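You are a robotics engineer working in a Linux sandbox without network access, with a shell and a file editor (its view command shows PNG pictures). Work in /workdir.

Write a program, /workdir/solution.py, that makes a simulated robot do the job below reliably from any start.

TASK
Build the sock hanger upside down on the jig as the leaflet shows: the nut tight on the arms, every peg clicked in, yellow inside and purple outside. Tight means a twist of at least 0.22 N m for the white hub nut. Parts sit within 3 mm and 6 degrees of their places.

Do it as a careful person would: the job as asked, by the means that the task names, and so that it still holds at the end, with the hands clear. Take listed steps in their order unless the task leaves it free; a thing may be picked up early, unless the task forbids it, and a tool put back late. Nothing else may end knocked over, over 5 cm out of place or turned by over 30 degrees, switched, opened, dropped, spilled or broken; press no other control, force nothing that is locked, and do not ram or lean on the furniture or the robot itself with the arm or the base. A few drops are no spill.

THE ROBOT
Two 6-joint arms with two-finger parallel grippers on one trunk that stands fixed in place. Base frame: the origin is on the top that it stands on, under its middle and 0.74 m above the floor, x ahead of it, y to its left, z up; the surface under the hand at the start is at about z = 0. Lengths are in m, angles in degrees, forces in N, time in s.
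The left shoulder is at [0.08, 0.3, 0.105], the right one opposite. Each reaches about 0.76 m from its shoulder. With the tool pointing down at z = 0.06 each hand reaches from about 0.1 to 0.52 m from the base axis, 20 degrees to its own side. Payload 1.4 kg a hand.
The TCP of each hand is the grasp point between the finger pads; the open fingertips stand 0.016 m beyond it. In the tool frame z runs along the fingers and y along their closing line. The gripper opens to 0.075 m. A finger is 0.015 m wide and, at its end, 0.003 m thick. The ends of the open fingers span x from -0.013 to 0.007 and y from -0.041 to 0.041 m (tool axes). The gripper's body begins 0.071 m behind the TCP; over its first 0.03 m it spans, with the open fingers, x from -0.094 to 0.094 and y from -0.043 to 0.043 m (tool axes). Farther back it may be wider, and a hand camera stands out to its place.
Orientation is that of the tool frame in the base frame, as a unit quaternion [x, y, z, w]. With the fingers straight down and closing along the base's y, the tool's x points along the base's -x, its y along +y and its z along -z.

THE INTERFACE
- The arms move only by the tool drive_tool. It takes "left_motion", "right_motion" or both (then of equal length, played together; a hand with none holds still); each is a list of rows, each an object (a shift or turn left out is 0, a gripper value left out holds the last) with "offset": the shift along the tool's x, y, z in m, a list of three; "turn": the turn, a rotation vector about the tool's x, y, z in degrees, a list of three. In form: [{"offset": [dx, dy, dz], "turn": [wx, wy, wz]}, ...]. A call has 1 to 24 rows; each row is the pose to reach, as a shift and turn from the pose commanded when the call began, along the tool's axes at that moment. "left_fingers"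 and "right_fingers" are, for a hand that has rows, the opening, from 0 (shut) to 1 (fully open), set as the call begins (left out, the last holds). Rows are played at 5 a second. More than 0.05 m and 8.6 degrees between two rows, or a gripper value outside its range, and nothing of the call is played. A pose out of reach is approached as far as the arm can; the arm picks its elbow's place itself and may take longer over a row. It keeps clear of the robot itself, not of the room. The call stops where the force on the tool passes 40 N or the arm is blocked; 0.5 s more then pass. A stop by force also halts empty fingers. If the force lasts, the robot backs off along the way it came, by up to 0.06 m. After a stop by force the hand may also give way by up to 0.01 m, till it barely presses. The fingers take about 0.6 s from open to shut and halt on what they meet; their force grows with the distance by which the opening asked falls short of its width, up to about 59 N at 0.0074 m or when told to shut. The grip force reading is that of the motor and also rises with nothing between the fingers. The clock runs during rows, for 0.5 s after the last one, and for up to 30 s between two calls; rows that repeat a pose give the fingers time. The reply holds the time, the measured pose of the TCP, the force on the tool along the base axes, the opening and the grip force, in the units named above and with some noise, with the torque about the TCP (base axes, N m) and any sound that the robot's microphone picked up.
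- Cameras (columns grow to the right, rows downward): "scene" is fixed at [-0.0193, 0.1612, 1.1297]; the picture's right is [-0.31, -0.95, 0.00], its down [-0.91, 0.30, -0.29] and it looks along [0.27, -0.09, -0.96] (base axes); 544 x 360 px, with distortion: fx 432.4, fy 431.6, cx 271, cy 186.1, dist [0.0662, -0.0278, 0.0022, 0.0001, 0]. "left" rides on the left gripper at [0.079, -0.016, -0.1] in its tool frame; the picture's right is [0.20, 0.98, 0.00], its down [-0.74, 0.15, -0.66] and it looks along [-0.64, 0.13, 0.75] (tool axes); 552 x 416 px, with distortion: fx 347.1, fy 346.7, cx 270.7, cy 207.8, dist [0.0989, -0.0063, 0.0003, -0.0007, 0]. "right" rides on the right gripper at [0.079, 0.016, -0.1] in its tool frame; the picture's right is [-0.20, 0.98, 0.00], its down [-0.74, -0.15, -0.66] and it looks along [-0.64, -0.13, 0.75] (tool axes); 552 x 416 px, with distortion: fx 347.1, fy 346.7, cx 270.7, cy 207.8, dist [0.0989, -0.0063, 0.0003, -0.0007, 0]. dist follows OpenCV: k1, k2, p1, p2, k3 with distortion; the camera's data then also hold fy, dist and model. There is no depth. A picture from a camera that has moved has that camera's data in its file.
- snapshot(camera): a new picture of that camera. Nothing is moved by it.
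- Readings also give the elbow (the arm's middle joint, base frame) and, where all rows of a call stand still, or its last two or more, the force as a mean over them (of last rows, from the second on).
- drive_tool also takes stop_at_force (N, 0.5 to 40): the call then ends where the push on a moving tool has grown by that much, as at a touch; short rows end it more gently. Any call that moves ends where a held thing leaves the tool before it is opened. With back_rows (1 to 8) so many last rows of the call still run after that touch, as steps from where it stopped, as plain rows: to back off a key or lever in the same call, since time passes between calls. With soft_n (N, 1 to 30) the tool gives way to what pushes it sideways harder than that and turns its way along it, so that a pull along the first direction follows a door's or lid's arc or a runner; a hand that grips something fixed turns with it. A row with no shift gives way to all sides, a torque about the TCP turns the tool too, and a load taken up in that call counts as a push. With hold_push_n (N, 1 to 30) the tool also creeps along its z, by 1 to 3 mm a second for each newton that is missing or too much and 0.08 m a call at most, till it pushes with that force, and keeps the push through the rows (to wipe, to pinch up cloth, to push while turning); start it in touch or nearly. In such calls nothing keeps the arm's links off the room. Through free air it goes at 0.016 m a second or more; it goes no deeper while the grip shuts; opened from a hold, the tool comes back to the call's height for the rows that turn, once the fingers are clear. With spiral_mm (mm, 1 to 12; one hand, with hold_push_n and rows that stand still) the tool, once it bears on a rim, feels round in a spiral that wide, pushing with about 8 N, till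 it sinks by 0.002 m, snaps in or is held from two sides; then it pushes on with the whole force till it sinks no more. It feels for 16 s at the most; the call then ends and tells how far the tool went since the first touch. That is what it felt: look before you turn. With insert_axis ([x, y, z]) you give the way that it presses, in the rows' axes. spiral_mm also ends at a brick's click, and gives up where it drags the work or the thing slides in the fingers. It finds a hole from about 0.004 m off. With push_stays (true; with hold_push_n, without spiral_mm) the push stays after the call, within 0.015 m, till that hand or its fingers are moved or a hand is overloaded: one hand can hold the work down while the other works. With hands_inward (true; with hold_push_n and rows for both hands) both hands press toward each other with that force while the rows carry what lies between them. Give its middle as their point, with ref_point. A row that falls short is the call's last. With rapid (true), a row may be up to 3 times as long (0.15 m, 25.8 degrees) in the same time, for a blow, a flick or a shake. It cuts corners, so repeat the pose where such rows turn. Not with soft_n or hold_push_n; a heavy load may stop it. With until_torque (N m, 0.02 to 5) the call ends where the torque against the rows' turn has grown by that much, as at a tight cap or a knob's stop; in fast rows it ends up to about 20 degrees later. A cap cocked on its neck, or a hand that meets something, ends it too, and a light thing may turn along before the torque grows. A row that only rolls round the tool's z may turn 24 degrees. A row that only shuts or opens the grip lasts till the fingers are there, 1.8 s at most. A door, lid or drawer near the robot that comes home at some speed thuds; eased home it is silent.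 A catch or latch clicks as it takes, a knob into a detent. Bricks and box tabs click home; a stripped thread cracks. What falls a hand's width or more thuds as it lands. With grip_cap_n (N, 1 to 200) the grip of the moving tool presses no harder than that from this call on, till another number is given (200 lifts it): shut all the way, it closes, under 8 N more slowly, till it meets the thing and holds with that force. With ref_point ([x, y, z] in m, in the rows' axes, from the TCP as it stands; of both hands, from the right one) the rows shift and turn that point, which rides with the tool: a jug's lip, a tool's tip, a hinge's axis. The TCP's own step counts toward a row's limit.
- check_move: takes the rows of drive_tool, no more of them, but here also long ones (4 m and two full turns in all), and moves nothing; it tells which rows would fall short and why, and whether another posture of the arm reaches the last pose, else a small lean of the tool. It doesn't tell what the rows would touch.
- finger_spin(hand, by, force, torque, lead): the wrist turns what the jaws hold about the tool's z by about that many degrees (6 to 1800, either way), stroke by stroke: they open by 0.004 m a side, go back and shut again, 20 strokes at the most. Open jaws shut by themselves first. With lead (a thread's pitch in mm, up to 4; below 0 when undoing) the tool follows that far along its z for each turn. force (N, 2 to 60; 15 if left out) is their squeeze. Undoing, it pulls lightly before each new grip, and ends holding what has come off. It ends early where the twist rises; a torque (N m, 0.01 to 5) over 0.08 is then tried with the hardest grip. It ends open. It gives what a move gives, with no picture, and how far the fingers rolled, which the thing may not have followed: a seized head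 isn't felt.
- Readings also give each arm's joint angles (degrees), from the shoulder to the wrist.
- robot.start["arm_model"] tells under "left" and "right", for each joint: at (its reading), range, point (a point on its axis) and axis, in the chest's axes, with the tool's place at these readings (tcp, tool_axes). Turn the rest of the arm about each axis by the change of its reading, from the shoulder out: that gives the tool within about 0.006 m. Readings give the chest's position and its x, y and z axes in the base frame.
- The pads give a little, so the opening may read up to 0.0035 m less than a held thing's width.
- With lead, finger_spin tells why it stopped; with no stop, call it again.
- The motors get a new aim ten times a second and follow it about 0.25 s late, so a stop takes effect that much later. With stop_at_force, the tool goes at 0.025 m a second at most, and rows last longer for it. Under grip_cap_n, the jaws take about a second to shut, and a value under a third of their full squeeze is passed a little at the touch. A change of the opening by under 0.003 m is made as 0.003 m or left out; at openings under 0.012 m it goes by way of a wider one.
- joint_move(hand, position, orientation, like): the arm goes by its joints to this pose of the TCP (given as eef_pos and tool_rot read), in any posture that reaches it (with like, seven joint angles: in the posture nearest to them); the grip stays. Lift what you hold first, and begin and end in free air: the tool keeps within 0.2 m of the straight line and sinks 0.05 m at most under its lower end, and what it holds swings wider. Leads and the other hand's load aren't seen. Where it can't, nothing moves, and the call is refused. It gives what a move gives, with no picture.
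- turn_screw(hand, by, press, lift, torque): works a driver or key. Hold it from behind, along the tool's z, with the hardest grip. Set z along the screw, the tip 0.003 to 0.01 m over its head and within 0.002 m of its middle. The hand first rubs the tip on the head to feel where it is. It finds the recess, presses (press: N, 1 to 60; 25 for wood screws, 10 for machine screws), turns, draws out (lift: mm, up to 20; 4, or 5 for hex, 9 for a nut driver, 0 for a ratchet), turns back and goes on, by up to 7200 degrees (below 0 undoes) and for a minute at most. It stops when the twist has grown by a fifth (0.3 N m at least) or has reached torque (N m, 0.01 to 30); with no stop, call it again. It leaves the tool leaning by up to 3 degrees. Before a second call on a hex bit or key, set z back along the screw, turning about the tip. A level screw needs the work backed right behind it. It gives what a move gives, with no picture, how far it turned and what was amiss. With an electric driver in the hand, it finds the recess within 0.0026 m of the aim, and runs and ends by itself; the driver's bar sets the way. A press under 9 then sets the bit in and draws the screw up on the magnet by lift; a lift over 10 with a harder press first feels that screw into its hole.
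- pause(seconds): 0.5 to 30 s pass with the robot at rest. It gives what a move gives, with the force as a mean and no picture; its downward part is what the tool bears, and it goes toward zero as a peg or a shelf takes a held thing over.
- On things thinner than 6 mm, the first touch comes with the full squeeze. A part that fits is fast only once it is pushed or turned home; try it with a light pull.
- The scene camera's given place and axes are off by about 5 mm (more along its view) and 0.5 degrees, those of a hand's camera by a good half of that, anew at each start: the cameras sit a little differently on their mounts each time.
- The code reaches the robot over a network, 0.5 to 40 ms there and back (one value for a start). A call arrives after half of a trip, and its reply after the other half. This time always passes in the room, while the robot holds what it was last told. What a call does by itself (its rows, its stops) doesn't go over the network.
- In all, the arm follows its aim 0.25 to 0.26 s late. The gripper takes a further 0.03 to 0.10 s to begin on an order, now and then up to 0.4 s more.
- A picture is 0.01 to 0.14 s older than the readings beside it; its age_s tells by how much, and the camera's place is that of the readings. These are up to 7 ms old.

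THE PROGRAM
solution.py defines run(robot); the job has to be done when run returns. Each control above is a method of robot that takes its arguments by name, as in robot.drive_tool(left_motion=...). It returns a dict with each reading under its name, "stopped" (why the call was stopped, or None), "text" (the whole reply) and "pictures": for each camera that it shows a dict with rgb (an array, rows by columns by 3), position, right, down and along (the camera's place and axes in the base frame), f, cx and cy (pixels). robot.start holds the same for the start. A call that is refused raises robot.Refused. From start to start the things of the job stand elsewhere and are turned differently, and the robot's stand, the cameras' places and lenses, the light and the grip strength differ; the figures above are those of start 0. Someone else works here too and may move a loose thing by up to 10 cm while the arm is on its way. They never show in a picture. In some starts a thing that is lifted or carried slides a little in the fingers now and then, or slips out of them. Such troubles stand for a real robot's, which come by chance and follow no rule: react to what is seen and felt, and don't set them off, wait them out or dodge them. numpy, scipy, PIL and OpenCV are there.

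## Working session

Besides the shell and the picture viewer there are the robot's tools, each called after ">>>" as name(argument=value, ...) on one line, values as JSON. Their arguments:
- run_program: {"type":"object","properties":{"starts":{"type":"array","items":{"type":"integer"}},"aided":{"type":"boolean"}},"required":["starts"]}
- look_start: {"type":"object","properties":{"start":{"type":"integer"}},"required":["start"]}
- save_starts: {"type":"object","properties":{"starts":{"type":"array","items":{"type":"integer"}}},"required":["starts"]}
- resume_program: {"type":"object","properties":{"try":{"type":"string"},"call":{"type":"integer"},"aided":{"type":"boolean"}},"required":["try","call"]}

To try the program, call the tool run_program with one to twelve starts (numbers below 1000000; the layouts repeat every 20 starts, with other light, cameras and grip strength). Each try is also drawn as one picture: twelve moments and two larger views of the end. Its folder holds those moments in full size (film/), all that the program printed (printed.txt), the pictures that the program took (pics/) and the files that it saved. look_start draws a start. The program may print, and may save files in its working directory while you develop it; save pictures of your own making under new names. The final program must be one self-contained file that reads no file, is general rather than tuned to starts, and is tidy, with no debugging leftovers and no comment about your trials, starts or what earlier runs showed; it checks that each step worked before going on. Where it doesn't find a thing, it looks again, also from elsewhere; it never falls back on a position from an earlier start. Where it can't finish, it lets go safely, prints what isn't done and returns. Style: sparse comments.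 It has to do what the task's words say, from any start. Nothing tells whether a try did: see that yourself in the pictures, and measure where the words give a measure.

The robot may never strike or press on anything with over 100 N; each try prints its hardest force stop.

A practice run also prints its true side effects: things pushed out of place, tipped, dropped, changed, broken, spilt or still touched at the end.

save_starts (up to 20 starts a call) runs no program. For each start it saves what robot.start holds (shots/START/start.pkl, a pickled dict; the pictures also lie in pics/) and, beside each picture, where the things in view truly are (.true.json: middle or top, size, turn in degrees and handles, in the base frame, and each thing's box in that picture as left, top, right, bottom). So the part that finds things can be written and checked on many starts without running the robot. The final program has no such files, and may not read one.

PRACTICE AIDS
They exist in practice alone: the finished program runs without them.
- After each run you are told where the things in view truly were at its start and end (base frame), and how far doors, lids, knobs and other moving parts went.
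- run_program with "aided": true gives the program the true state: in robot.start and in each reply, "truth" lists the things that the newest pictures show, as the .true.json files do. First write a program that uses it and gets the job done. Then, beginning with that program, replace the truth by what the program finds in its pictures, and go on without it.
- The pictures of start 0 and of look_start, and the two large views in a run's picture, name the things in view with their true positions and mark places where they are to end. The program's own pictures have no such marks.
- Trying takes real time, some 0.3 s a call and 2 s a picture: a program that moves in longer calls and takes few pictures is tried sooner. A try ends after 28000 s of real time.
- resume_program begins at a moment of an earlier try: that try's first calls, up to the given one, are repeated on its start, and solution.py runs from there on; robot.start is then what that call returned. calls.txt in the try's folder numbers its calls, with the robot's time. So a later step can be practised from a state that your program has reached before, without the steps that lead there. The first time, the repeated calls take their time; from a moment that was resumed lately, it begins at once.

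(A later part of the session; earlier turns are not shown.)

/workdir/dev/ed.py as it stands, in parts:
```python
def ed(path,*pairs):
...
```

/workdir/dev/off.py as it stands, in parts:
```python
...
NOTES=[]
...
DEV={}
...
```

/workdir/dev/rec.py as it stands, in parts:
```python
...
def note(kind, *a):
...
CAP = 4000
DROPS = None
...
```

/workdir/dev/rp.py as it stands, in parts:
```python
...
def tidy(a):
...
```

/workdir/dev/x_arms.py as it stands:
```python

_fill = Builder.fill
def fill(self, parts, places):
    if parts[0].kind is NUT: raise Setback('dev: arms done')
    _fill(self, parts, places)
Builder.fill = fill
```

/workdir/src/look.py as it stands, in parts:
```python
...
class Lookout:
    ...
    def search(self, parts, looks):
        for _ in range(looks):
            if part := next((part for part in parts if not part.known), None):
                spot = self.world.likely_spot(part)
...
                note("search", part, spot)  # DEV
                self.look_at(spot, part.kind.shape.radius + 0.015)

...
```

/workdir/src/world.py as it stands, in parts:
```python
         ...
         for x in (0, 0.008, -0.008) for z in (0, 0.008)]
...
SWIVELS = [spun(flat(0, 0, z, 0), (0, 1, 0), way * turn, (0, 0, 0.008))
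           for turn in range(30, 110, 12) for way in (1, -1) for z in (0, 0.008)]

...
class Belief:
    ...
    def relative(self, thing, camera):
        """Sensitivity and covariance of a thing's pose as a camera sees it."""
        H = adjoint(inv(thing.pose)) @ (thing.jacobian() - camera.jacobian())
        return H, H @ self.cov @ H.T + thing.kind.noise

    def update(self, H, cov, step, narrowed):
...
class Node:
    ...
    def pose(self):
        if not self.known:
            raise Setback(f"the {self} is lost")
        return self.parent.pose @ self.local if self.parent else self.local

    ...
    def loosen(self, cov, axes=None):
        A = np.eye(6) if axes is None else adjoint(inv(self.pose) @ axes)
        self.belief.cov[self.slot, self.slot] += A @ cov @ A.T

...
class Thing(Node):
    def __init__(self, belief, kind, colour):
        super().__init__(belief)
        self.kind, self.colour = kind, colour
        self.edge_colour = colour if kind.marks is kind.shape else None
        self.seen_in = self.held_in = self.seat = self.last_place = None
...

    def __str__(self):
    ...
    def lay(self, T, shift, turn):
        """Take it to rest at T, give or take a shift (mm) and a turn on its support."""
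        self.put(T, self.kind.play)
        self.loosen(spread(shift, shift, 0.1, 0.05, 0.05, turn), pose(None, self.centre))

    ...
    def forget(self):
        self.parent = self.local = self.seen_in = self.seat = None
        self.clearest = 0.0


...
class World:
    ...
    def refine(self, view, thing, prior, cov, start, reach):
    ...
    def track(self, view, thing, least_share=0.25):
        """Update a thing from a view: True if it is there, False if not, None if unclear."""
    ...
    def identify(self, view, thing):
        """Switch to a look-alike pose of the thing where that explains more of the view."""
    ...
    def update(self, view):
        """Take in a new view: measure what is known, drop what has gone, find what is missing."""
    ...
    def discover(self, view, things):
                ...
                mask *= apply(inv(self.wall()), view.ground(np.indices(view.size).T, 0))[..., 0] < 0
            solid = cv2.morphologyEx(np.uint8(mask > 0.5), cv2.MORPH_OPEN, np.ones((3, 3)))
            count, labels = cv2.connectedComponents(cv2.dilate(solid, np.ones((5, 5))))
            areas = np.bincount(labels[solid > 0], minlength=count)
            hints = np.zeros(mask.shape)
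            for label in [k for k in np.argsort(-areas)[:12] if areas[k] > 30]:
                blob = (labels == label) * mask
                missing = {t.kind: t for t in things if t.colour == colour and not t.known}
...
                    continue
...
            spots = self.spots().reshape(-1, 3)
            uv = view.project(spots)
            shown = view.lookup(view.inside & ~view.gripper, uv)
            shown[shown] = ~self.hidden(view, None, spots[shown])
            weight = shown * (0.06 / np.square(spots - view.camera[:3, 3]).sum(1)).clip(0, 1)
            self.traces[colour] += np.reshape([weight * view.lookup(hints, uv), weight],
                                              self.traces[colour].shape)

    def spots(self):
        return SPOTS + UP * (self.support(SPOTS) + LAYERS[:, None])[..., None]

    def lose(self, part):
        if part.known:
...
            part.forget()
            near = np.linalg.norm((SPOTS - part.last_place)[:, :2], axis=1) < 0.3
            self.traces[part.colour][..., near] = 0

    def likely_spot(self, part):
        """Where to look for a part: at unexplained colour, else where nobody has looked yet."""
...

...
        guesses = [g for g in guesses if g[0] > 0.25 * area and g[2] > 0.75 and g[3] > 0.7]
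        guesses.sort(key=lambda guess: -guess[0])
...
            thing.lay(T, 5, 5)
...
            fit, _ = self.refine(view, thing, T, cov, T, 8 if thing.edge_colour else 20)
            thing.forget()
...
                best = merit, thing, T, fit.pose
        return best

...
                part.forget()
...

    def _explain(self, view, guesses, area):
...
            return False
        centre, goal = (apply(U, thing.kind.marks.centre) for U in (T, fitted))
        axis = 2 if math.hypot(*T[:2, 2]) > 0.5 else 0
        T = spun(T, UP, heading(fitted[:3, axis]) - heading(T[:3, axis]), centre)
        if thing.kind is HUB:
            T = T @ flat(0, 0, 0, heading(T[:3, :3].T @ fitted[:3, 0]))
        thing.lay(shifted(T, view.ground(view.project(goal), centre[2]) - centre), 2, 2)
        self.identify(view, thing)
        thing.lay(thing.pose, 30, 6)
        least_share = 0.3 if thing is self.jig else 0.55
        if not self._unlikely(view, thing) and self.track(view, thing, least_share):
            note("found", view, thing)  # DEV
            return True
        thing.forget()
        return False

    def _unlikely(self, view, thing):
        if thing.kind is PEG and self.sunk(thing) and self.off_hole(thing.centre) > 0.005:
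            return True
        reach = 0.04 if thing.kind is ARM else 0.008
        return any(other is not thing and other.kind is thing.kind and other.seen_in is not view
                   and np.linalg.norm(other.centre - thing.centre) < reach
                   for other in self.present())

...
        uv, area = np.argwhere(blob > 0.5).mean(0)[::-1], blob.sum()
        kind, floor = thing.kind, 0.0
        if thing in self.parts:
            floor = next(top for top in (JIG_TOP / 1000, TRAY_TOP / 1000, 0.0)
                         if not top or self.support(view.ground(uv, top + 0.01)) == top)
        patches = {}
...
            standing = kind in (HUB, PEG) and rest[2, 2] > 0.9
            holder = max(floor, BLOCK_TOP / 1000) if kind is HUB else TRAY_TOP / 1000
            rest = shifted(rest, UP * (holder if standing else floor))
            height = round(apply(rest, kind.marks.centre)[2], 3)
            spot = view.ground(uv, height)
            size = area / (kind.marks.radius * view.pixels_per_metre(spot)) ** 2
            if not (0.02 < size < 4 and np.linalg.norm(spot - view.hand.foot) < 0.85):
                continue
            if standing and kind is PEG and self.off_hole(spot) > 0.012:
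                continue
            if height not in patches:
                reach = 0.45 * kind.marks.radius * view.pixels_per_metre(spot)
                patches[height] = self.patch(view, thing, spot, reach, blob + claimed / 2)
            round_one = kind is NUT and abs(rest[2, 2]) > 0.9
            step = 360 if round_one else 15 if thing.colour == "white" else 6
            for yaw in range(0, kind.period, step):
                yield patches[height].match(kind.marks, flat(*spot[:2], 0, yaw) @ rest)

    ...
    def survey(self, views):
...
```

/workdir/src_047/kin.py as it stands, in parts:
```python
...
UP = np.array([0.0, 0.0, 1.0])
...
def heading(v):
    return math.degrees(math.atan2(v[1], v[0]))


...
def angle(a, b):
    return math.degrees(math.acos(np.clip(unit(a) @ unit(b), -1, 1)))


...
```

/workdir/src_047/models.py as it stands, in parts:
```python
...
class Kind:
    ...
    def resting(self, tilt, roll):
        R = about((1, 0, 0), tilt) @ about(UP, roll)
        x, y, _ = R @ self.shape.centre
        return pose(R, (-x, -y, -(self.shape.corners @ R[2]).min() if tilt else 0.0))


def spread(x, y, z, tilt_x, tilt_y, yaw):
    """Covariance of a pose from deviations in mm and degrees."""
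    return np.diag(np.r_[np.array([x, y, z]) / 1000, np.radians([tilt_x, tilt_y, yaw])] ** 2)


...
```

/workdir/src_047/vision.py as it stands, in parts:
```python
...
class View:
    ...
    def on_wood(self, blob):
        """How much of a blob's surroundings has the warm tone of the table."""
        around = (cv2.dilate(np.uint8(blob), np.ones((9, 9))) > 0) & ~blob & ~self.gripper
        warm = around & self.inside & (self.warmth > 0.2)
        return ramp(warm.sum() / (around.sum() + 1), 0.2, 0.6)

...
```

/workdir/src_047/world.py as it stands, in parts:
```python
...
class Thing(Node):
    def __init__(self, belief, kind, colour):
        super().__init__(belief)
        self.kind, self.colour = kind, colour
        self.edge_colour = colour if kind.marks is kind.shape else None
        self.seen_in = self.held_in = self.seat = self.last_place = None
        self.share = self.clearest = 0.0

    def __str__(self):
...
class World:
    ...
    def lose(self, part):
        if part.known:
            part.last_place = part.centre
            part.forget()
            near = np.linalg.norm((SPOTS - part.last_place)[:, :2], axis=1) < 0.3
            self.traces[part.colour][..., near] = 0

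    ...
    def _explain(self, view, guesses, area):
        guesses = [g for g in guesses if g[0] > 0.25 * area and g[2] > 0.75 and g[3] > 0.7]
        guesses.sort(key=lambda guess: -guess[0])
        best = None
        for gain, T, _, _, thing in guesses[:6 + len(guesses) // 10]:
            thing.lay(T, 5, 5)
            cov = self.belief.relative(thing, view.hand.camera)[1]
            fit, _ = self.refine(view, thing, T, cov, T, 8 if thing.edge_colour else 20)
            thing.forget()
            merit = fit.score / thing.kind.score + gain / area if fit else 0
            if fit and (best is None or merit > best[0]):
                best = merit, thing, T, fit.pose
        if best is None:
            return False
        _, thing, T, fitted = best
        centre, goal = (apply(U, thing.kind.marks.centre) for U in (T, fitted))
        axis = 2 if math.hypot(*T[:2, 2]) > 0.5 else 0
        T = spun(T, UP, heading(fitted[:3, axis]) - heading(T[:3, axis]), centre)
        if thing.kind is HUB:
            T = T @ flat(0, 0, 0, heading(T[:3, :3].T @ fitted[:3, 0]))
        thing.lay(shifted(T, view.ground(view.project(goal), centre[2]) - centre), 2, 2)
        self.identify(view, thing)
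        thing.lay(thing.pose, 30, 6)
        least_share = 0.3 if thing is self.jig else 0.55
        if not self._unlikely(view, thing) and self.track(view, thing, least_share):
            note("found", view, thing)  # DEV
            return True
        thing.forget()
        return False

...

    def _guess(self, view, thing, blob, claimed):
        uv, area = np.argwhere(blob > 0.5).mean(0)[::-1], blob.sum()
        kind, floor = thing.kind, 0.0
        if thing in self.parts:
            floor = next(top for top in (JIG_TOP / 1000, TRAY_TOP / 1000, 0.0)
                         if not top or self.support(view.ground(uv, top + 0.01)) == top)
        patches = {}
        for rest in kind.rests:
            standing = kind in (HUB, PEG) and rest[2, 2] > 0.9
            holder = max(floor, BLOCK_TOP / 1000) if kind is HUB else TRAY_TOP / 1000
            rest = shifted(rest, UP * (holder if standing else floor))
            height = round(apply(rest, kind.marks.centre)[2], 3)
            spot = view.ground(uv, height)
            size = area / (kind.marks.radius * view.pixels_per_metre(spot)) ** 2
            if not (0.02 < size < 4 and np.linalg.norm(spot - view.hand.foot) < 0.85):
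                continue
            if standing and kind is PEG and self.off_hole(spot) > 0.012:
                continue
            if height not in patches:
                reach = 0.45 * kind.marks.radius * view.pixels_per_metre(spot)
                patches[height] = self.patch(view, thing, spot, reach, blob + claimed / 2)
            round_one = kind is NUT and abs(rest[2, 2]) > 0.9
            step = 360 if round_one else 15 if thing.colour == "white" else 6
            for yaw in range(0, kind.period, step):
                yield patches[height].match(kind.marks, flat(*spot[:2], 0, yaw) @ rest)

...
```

```bash
cd /workdir/dev; grep -n "_guess\|_explain\|^SLIP\|^SWIVELS" ../src/*.py; sed -n 76,92p ../src/world.py; sed -n 139,146p ../src/world.py; cat > e11.py <<'E'
from ed import ed
ed('world','''        self.share = self.clearest = 0.0
''','''        self.share = self.clearest = self.sought = 0
''',
'''            part.last_place = part.centre
            part.forget()''','''            part.last_place, part.sought = part.centre, 0
            part.forget()''',
('                guesses = [(*match, thing)','            spots = self.spots().reshape'),'''                guesses = [(*match, thing) for thing in missing.values() for match in
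                           self._guess(view, thing, thing.kind.rests, blob, coloured - mask)]
                if not missing or self._explain(view, guesses, blob.sum()):
                    continue
                hint = view.on_wood(labels == label) if guesses else -1
                if not any(self._explain_askew(view, thing, blob, coloured - mask)
                           for thing in missing.values() if hint > 0.5 and thing.sought > 5):
                    hints[labels == label] = hint
''',
('    def _explain(','        _, thing, T, fitted = best'),'''    def _best_guess(self, view, guesses, area, play=0.0):
        guesses = [g for g in guesses if g[0] > 0.25 * area and g[2] > 0.75 and g[3] > 0.7]
        guesses.sort(key=lambda guess: -guess[0])
        best = 0.0, None, None, None
        for gain, T, _, _, thing in guesses[:min(6 + len(guesses) // 10, 30)]:
            thing.lay(T, 5, 5)
            cov = self.belief.relative(thing, view.hand.camera)[1] + play
            fit, _ = self.refine(view, thing, T, cov, T, 8 if thing.edge_colour else 20)
            thing.forget()
            if fit and (merit := fit.score / thing.kind.score + gain / area) > best[0]:
                best = merit, thing, T, fit.pose
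        return best

    def _explain_askew(self, view, part, blob, claimed):
        """Try a part in any attitude, as it may have come to lean on something."""
        rests = [part.kind.resting(*turns) for turns in self.rng.uniform((26, 0), (180, 360), (50, 2))]
        guesses = [(*match, part) for match in self._guess(view, part, rests, blob, claimed)]
        merit, _, _, fitted = self._best_guess(view, guesses, blob.sum(), ASKEW)
        note("askew", part, merit)  # DEV
        if merit > 1.9:
            part.lay(fitted, 2, 2)
            self.identify(view, part)
            part.lay(part.pose, 30, 6)
            part.loosen(ASKEW)
            if self._unlikely(view, part) or not self.track(view, part, 0.55):
                part.forget()
        return part.known

    def _explain(self, view, guesses, area):
        _, thing, T, fitted = self._best_guess(view, guesses, area)
        if thing is None:
            return False
''','''        _, thing, T, fitted = best
''','',
'def _guess(self, view, thing, blob, claimed):','def _guess(self, view, thing, rests, blob, claimed):',
'for rest in kind.rests:','for rest in rests:',
'\nSWIVELS =','\nASKEW = spread(6, 6, 6, 12, 12, 12)\nSWIVELS =')
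ed('look','''                spot = self.world.likely_spot(part)
''','''                spot = self.world.likely_spot(part)
                part.sought += 1
''')
E
python3 e11.py
cat > r13.py <<'E'
from rp import *
import time
w,H,PIC,view=tidy('047:168'); ns=sorted(PIC)
views=[view(n,.075 if n<=0 else .004) for n in ns[:24]]
w.survey(sorted(views,key=lambda v:v.hand.side))
for n in ns[24:]:
    if n>114: break
    w.update(view(n,.004))
print([str(t) for t in w.things if not t.known])
for n in ns:
    if not 130<n<215: continue
    w.lose(w.hub); w.hub.sought=9; NOTES.clear(); t=time.time(); w.update(view(n,.004))
    print(n,[round(float(x[2]),2) for x in NOTES if x[0]=='askew'],[round(float(x[3].score),2) for x in NOTES if x[0]=='fit' and x[2] is w.hub],w.hub.known and (w.hub.centre,round(angle(w.hub.pose[:3,2],UP)),round(heading(w.hub.pose[:3,0]))),round(time.time()-t,1))
E
timeout 560 python3 r13.py
```

```text
../src/world.py:14:SLIP = spread(3, 0.1, 3, 0.3, 8, 0.3)
../src/world.py:15:SLIPS = [pose(about((0, 1, 0), turn), (x, 0, z)) for turn in (0, 15, -15, 35, -35)
../src/world.py:17:SWIVELS = [spun(flat(0, 0, z, 0), (0, 1, 0), way * turn, (0, 0, 0.008))
../src/world.py:544:                           for match in self._guess(view, thing, blob, coloured - mask)]
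../src/world.py:545:                if missing and not self._explain(view, guesses, blob.sum()):
../src/world.py:588:    def _explain(self, view, guesses, area):
../src/world.py:626:    def _guess(self, view, thing, blob, claimed):
    def put(self, T, cov, axes=None, parent=None):
        self.parent, self.local = parent, inv(parent.pose) @ T if parent else T
        self.belief.reset(self, 0)
        self.loosen(cov, axes)

    def hand_to(self, parent):
        """Let it ride on another parent from where it is."""
        T, cov = self.pose, self.belief.cov
        H = adjoint(inv(T)) @ (self.jacobian() - parent.jacobian())
        cov[self.slot] = H @ cov
        cov[:, self.slot] = cov @ H.T
        self.parent, self.local = parent, inv(parent.pose) @ T

    def loosen(self, cov, axes=None):
        A = np.eye(6) if axes is None else adjoint(inv(self.pose) @ axes)
        self.belief.cov[self.slot, self.slot] += A @ cov @ A.T

    def unsettle(self, shift):
        if isinstance(self.parent, Thing):
            return self.parent.unsettle(shift / 2)
        turn = math.degrees(shift / 1000 / self.kind.shape.radius)
        free = 1.0 if self.parent or self.kind is HUB else 0.1
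        self.loosen(spread(shift, shift, free * shift, free * turn, free * turn, turn),
                    pose(None, self.centre))

[]
132 [] [] False 0.9
135 [] [] False 0.3
138 [2.13] [0.39, 0.7] (array([ 0.25 , -0.322,  0.05 ]), 179, -5) 3.3
141 [2.15] [0.39, 0.67] (array([ 0.251, -0.323,  0.051]), 180, -5) 3.5
144 [1.11] [0.22, 0.09, 0.22] False 5.9
148 [1.64] [0.32] False 3.3
151 [2.13] [0.29, 0.69] (array([ 0.251, -0.324,  0.049]), 180, -5) 3.5
154 [2.18] [0.32, 0.72] (array([ 0.252, -0.323,  0.05 ]), 180, -5) 3.5
157 [0.0] [0.14] False 2.9
160 [1.93, 1.05] [0.14, 0.17] False 5.8
163 [] [] False 0.9
166 [] [0.57] (array([ 0.249, -0.317,  0.043]), 145, 168) 0.7
169 [2.15] [0.18, 0.72] (array([ 0.251, -0.323,  0.049]), 179, -5) 3.1
172 [] [] False 2.9
175 [2.17] [0.41, 0.66] (array([ 0.251, -0.324,  0.053]), 177, -5) 3.2
178 [] [0.18, 0.16] False 1.6
181 [1.87] [0.5] False 3.2
184 [2.17] [0.31, 0.72] (array([ 0.252, -0.324,  0.049]), 180, -5) 3.1
187 [0.56] [0.28, 0.13] False 4.9
190 [] [] False 1.7
193 [] [0.11] False 1.5
196 [] [0.1] False 1.3
199 [2.11] [0.35, 0.65] (array([ 0.251, -0.323,  0.049]), 180, -5) 3.3
202 [] [0.11, 0.09] False 3.0
205 [2.24, 0.84, 0.0, 0.98] [0.21, 0.18, 0.1] False 9.3
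208 [] [] False 0.1
211 [2.16] [0.41, 0.66] (array([ 0.251, -0.322,  0.049]), 179, -5) 3.4
```

```bash
cd /workdir/dev; python3 - <<'E'
from ed import ed
ed('models','''           odd_rests=[(0, 0)],
           twins''','''           odd_rests=[(0, 0), (180, 0)],
           twins''')
ed('world','''        rests = [part.kind.resting(*turns) for turns in self.rng.uniform((26, 0), (180, 360), (50, 2))]
''','''        rests = itertools.starmap(part.kind.resting, self.rng.uniform((26, 0), (180, 360), (50, 2)))
''')
E
cd ..; sed 's/is NUT/is ARM/; s/arms done/hub done/' dev/x_arms.py > dev/x_hub.py
cat > dev/hubdrill.sh <<'E'
cd /workdir; bash dev/mk.sh src/task.py dev/x_hub.py; sed -i "s/^DROPS = None/DROPS = dict(hub=.75)/; s/DEV.setdefault('drops', 0) < 4/DEV.setdefault('drops', 0) < 2/; s/^CAP = 4000/CAP = 1100/" solution.py
E
bash dev/hubdrill.sh; grep -n "^DROPS\|^CAP" solution.py
```

```text
2830:CAP = 1100
2831:DROPS = dict(hub=.75)
```

>>> run_program(starts=[200,202,204,208,213,219], aided=true)

```text
start 200: the program ran to its end; ended at 1021 s after 531 calls; force stops 0; side effects: none; picture: runs/048_start200/film.png
truly, at the start (base frame, m): hanger hub middle [0.376, -0.387, 0.029], turned 163.0 degrees; hanger arm middle [0.1, 0.109, 0.008], turned 26.0 degrees; hanger arm middle [0.329, 0.235, 0.008], turned 178.0 degrees; hanger arm middle [0.3, 0.304, 0.008], turned -22.0 degrees; hanger arm middle [0.316, 0.483, 0.008], turned 88.0 degrees; hanger arm middle [0.494, 0.342, 0.008], turned -86.0 degrees; hanger arm middle [0.172, 0.302, 0.008], turned 54.0 degrees; yellow hanger peg middle [0.275, -0.24, 0.037], turned -90.0 degrees; yellow hanger peg middle [0.227, -0.29, 0.037], turned -90.0 degrees; yellow hanger peg middle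 [0.275, -0.34, 0.037], turned -90.0 degrees; yellow hanger peg middle [0.323, -0.24, 0.037], turned -90.0 degrees; yellow hanger peg middle [0.323, -0.29, 0.037], turned -90.0 degrees; purple hanger peg middle [0.227, -0.24, 0.037], turned -90.0 degrees; purple hanger peg middle [0.227, -0.34, 0.037], turned -90.0 degrees; purple hanger peg middle [0.275, -0.19, 0.037], turned -90.0 degrees; purple hanger peg middle [0.275, -0.29, 0.037], turned -90.0 degrees
truly, at the end (base frame, m): hanger hub middle [0.343, 0.038, 0.073], turned -108.0 degrees; hanger arm middle [0.1, 0.109, 0.008], turned 26.0 degrees; hanger arm middle [0.329, 0.235, 0.008], turned 178.0 degrees; hanger arm middle [0.3, 0.304, 0.008], turned -22.0 degrees; hanger arm middle [0.316, 0.483, 0.008], turned 88.0 degrees; hanger arm middle [0.172, 0.302, 0.008], turned 54.0 degrees; white hub nut middle [0.504, 0.048, 0.011], turned 153.0 degrees; yellow hanger peg middle [0.227, -0.19, 0.037], turned -90.0 degrees; yellow hanger peg middle [0.275, -0.24, 0.037], turned -90.0 degrees; yellow hanger peg middle [0.227, -0.29, 0.037], turned -90.0 degrees; yellow hanger peg middle [0.275, -0.34, 0.037], turned -90.0 degrees; yellow hanger peg middle [0.323, -0.24, 0.037], turned -90.0 degrees; yellow hanger peg middle [0.323, -0.29, 0.037], turned -90.0 degrees; purple hanger peg middle [0.227, -0.24, 0.037], turned -90.0 degrees; purple hanger peg middle [0.227, -0.34, 0.037], turned -90.0 degrees; purple hanger peg middle [0.275, -0.19, 0.037], turned -90.0 degrees
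Stopped: the hub was not found.
Not done: 1 x hub not mounted, 1 x nut not mounted, 6 x arm not mounted, 6 x yellow peg not mounted, 6 x purple peg not mounted, 1 x nut not tight.
cpu 245

start 202: the program ran to its end; ended at 371 s after 244 calls; force stops 0; side effects: none; picture: runs/048_start202/film.png
truly, at the start (base frame, m): hanger hub middle [0.495, -0.245, 0.056], turned -90.0 degrees; hanger arm middle [0.245, 0.248, 0.008], turned 80.0 degrees; hanger arm middle [0.215, 0.014, 0.008], turned -140.0 degrees; hanger arm middle [0.438, 0.224, 0.008], turned 135.0 degrees; hanger arm middle [0.353, 0.213, 0.008], turned 80.0 degrees; hanger arm middle [0.443, 0.415, 0.008], turned 16.0 degrees; hanger arm middle [0.573, 0.316, 0.008], turned -111.0 degrees; white hub nut middle [0.459, -0.44, 0.011], turned 70.0 degrees; yellow hanger peg middle [0.277, -0.24, 0.037], turned -90.0 degrees; yellow hanger peg middle [0.325, -0.29, 0.037], turned -90.0 degrees; yellow hanger peg middle [0.277, -0.34, 0.037], turned -90.0 degrees; yellow hanger peg middle [0.325, -0.39, 0.037], turned -90.0 degrees; yellow hanger peg middle [0.373, -0.29, 0.037], turned -90.0 degrees; yellow hanger peg middle [0.373, -0.34, 0.037], turned -90.0 degrees; purple hanger peg middle [0.277, -0.29, 0.037], turned -90.0 degrees; purple hanger peg middle [0.277, -0.39, 0.037], turned -90.0 degrees
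truly, at the end (base frame, m): hanger hub middle [0.39, 0.0, 0.062], turned -91.0 degrees; hanger arm middle [0.245, 0.248, 0.008], turned 80.0 degrees; hanger arm middle [0.573, 0.316, 0.008], turned -111.0 degrees; white hub nut middle [0.459, -0.44, 0.011], turned 70.0 degrees; yellow hanger peg middle [0.277, -0.24, 0.037], turned -90.0 degrees; yellow hanger peg middle [0.325, -0.29, 0.037], turned -90.0 degrees; yellow hanger peg middle [0.277, -0.34, 0.037], turned -90.0 degrees; yellow hanger peg middle [0.325, -0.39, 0.037], turned -90.0 degrees; yellow hanger peg middle [0.373, -0.29, 0.037], turned -90.0 degrees; yellow hanger peg middle [0.373, -0.34, 0.037], turned -90.0 degrees; purple hanger peg middle [0.277, -0.29, 0.037], turned -90.0 degrees; purple hanger peg middle [0.277, -0.39, 0.037], turned -90.0 degrees; purple hanger peg middle [0.325, -0.24, 0.037], turned -90.0 degrees; purple hanger peg middle [0.325, -0.34, 0.037], turned -90.0 degrees; purple hanger peg middle [0.373, -0.24, 0.037], turned -90.0 degrees; purple hanger peg middle [0.373, -0.39, 0.037], turned -90.0 degrees
Stopped: dev: hub done.
Not done: 1 x nut not mounted, 6 x arm not mounted, 6 x yellow peg not mounted, 6 x purple peg not mounted, 1 x nut not tight.
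cpu 55

start 204: the program ran to its end; ended at 532 s after 292 calls; force stops 0; side effects: none; picture: runs/048_start204/film.png
truly, at the start (base frame, m): hanger hub middle [0.434, -0.271, 0.041], turned -78.0 degrees; hanger arm middle [0.282, 0.274, 0.008], turned 119.0 degrees; hanger arm middle [0.124, 0.215, 0.008], turned 90.0 degrees; hanger arm middle [0.506, 0.335, 0.008], turned -169.0 degrees; hanger arm middle [0.44, 0.242, 0.008], turned 1.0 degrees; hanger arm middle [0.381, 0.455, 0.008], turned 10.0 degrees; white hub nut middle [0.65, -0.242, 0.011], turned -3.0 degrees; yellow hanger peg middle [0.277, -0.19, 0.037], turned -90.0 degrees; yellow hanger peg middle [0.325, -0.24, 0.037], turned -90.0 degrees; yellow hanger peg middle [0.277, -0.29, 0.037], turned -90.0 degrees; yellow hanger peg middle [0.325, -0.34, 0.037], turned -90.0 degrees; yellow hanger peg middle [0.373, -0.24, 0.037], turned -90.0 degrees; yellow hanger peg middle [0.373, -0.29, 0.037], turned -90.0 degrees; purple hanger peg middle [0.277, -0.24, 0.037], turned -90.0 degrees; purple hanger peg middle [0.277, -0.34, 0.037], turned -90.0 degrees; purple hanger peg middle [0.325, -0.19, 0.037], turned -90.0 degrees
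truly, at the end (base frame, m): hanger hub middle [0.39, 0.05, 0.062], turned -91.0 degrees; hanger arm middle [0.282, 0.274, 0.008], turned 119.0 degrees; hanger arm middle [0.25, 0.372, 0.008], turned -9.0 degrees; hanger arm middle [0.124, 0.215, 0.008], turned 90.0 degrees; hanger arm middle [0.506, 0.335, 0.008], turned -169.0 degrees; hanger arm middle [0.44, 0.242, 0.008], turned 1.0 degrees; hanger arm middle [0.381, 0.455, 0.008], turned 10.0 degrees; white hub nut middle [0.65, -0.242, 0.011], turned -3.0 degrees; yellow hanger peg middle [0.277, -0.19, 0.037], turned -90.0 degrees; yellow hanger peg middle [0.325, -0.24, 0.037], turned -90.0 degrees; yellow hanger peg middle [0.277, -0.29, 0.037], turned -90.0 degrees; yellow hanger peg middle [0.325, -0.34, 0.037], turned -90.0 degrees; yellow hanger peg middle [0.373, -0.24, 0.037], turned -90.0 degrees; yellow hanger peg middle [0.373, -0.29, 0.037], turned -90.0 degrees; purple hanger peg middle [0.277, -0.24, 0.037], turned -90.0 degrees; purple hanger peg middle [0.277, -0.34, 0.037], turned -90.0 degrees
Stopped: dev: hub done.
Not done: 1 x nut not mounted, 6 x arm not mounted, 6 x yellow peg not mounted, 6 x purple peg not mounted, 1 x nut not tight.
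cpu 156

start 208: the program ran to its end; ended at 489 s after 253 calls; force stops 0; side effects: none; picture: runs/048_start208/film.png
truly, at the start (base frame, m): hanger hub middle [0.26, -0.342, 0.041], turned -5.0 degrees; hanger arm middle [0.484, 0.574, 0.008], turned -49.0 degrees; hanger arm middle [0.437, 0.328, 0.008], turned -26.0 degrees; hanger arm middle [0.406, 0.432, 0.008], turned -48.0 degrees; hanger arm middle [0.178, 0.455, 0.008], turned -125.0 degrees; hanger arm middle [0.292, 0.435, 0.008], turned 79.0 degrees; hanger arm middle [0.219, 0.314, 0.008], turned -7.0 degrees; white hub nut middle [0.169, -0.121, 0.011], turned 28.0 degrees; yellow hanger peg middle [0.277, -0.09, 0.037], turned -90.0 degrees; yellow hanger peg middle [0.325, -0.14, 0.037], turned -90.0 degrees; yellow hanger peg middle [0.277, -0.19, 0.037], turned -90.0 degrees; yellow hanger peg middle [0.325, -0.24, 0.037], turned -90.0 degrees; yellow hanger peg middle [0.373, -0.14, 0.037], turned -90.0 degrees; yellow hanger peg middle [0.373, -0.19, 0.037], turned -90.0 degrees; purple hanger peg middle [0.277, -0.14, 0.037], turned -90.0 degrees; purple hanger peg middle [0.277, -0.24, 0.037], turned -90.0 degrees
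truly, at the end (base frame, m): hanger hub middle [0.39, 0.15, 0.062], turned 90.0 degrees; hanger arm middle [0.484, 0.574, 0.008], turned -49.0 degrees; hanger arm middle [0.437, 0.328, 0.008], turned -26.0 degrees; hanger arm middle [0.406, 0.432, 0.008], turned -48.0 degrees; hanger arm middle [0.178, 0.455, 0.008], turned -125.0 degrees; hanger arm middle [0.292, 0.435, 0.008], turned 79.0 degrees; hanger arm middle [0.219, 0.314, 0.008], turned -7.0 degrees; white hub nut middle [0.169, -0.121, 0.011], turned 28.0 degrees; yellow hanger peg middle [0.277, -0.19, 0.037], turned -90.0 degrees; yellow hanger peg middle [0.325, -0.24, 0.037], turned -90.0 degrees; purple hanger peg middle [0.277, -0.14, 0.037], turned -90.0 degrees; purple hanger peg middle [0.277, -0.24, 0.037], turned -90.0 degrees
Stopped: dev: hub done.
Not done: 1 x nut not mounted, 6 x arm not mounted, 6 x yellow peg not mounted, 6 x purple peg not mounted, 1 x nut not tight.
cpu 101

start 213: the program ran to its end; ended at 138 s after 92 calls; force stops 0; side effects: none; picture: runs/048_start213/film.png
truly, at the start (base frame, m): hanger hub middle [0.454, -0.235, 0.029], turned -27.0 degrees; hanger arm middle [0.202, 0.29, 0.008], turned -133.0 degrees; hanger arm middle [0.288, 0.421, 0.008], turned -85.0 degrees; hanger arm middle [0.348, 0.449, 0.008], turned -86.0 degrees; hanger arm middle [0.43, 0.293, 0.008], turned 8.0 degrees; hanger arm middle [0.476, 0.516, 0.008], turned 101.0 degrees; hanger arm middle [0.556, 0.384, 0.008], turned 60.0 degrees; white hub nut middle [0.679, -0.189, 0.011], turned 166.0 degrees; yellow hanger peg middle [0.277, -0.14, 0.037], turned -90.0 degrees; yellow hanger peg middle [0.325, -0.19, 0.037], turned -90.0 degrees; yellow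 hanger peg middle [0.277, -0.24, 0.037], turned -90.0 degrees; yellow hanger peg middle [0.325, -0.29, 0.037], turned -90.0 degrees; yellow hanger peg middle [0.373, -0.19, 0.037], turned -90.0 degrees; yellow hanger peg middle [0.373, -0.24, 0.037], turned -90.0 degrees; purple hanger peg middle [0.277, -0.19, 0.037], turned -90.0 degrees; purple hanger peg middle [0.277, -0.29, 0.037], turned -90.0 degrees
truly, at the end (base frame, m): hanger hub middle [0.454, -0.235, 0.029], turned -27.0 degrees; hanger arm middle [0.202, 0.29, 0.008], turned -133.0 degrees; hanger arm middle [0.288, 0.421, 0.008], turned -85.0 degrees; hanger arm middle [0.426, 0.434, 0.008], turned -86.0 degrees; hanger arm middle [0.43, 0.293, 0.008], turned 8.0 degrees; hanger arm middle [0.476, 0.516, 0.008], turned 101.0 degrees; white hub nut middle [0.679, -0.189, 0.011], turned 166.0 degrees; yellow hanger peg middle [0.277, -0.14, 0.037], turned -90.0 degrees; yellow hanger peg middle [0.325, -0.19, 0.037], turned -90.0 degrees; yellow hanger peg middle [0.277, -0.24, 0.037], turned -90.0 degrees; yellow hanger peg middle [0.325, -0.29, 0.037], turned -90.0 degrees; yellow hanger peg middle [0.373, -0.19, 0.037], turned -90.0 degrees; yellow hanger peg middle [0.373, -0.24, 0.037], turned -90.0 degrees; purple hanger peg middle [0.277, -0.19, 0.037], turned -90.0 degrees; purple hanger peg middle [0.277, -0.29, 0.037], turned -90.0 degrees; purple hanger peg middle [0.325, -0.14, 0.037], turned -90.0 degrees
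Stopped: the arm is lost.
Not done: 1 x hub not mounted, 1 x nut not mounted, 6 x arm not mounted, 6 x yellow peg not mounted, 6 x purple peg not mounted, 1 x nut not tight.
cpu 33

start 219: the program ran to its end; ended at 441 s after 268 calls; force stops 0; side effects: none; picture: runs/048_start219/film.png
truly, at the start (base frame, m): hanger hub middle [0.532, -0.221, 0.055], turned -90.0 degrees; hanger arm middle [0.288, 0.412, 0.008], turned 112.0 degrees; hanger arm middle [0.454, 0.272, 0.008], turned -160.0 degrees; hanger arm middle [0.304, 0.171, 0.008], turned 176.0 degrees; hanger arm middle [0.553, 0.116, 0.008], turned 104.0 degrees; hanger arm middle [0.57, 0.337, 0.008], turned 95.0 degrees; hanger arm middle [0.209, 0.267, 0.008], turned -33.0 degrees; white hub nut middle [0.666, -0.25, 0.011], turned -151.0 degrees; yellow hanger peg middle [0.277, -0.24, 0.037], turned -90.0 degrees; yellow hanger peg middle [0.325, -0.29, 0.037], turned -90.0 degrees; yellow hanger peg middle [0.277, -0.34, 0.037], turned -90.0 degrees; yellow hanger peg middle [0.325, -0.39, 0.037], turned -90.0 degrees; yellow hanger peg middle [0.373, -0.29, 0.037], turned -90.0 degrees; yellow hanger peg middle [0.373, -0.34, 0.037], turned -90.0 degrees; purple hanger peg middle [0.277, -0.29, 0.037], turned -90.0 degrees; purple hanger peg middle [0.277, -0.39, 0.037], turned -90.0 degrees
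truly, at the end (base frame, m): hanger hub middle [0.39, -0.001, 0.062], turned -91.0 degrees; hanger arm middle [0.288, 0.412, 0.008], turned 112.0 degrees; hanger arm middle [0.454, 0.272, 0.008], turned -160.0 degrees; hanger arm middle [0.304, 0.171, 0.008], turned 176.0 degrees; hanger arm middle [0.209, 0.267, 0.008], turned -33.0 degrees; white hub nut middle [0.666, -0.25, 0.011], turned -151.0 degrees; yellow hanger peg middle [0.277, -0.24, 0.037], turned -90.0 degrees; yellow hanger peg middle [0.325, -0.29, 0.037], turned -90.0 degrees; yellow hanger peg middle [0.277, -0.34, 0.037], turned -90.0 degrees; yellow hanger peg middle [0.325, -0.39, 0.037], turned -90.0 degrees; yellow hanger peg middle [0.373, -0.29, 0.037], turned -90.0 degrees; yellow hanger peg middle [0.373, -0.34, 0.037], turned -90.0 degrees; purple hanger peg middle [0.277, -0.29, 0.037], turned -90.0 degrees; purple hanger peg middle [0.277, -0.39, 0.037], turned -90.0 degrees; purple hanger peg middle [0.325, -0.24, 0.037], turned -90.0 degrees; purple hanger peg middle [0.325, -0.34, 0.037], turned -90.0 degrees
Stopped: dev: hub done.
Not done: 1 x nut not mounted, 6 x arm not mounted, 6 x yellow peg not mounted, 6 x purple peg not mounted, 1 x nut not tight.
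cpu 102
```

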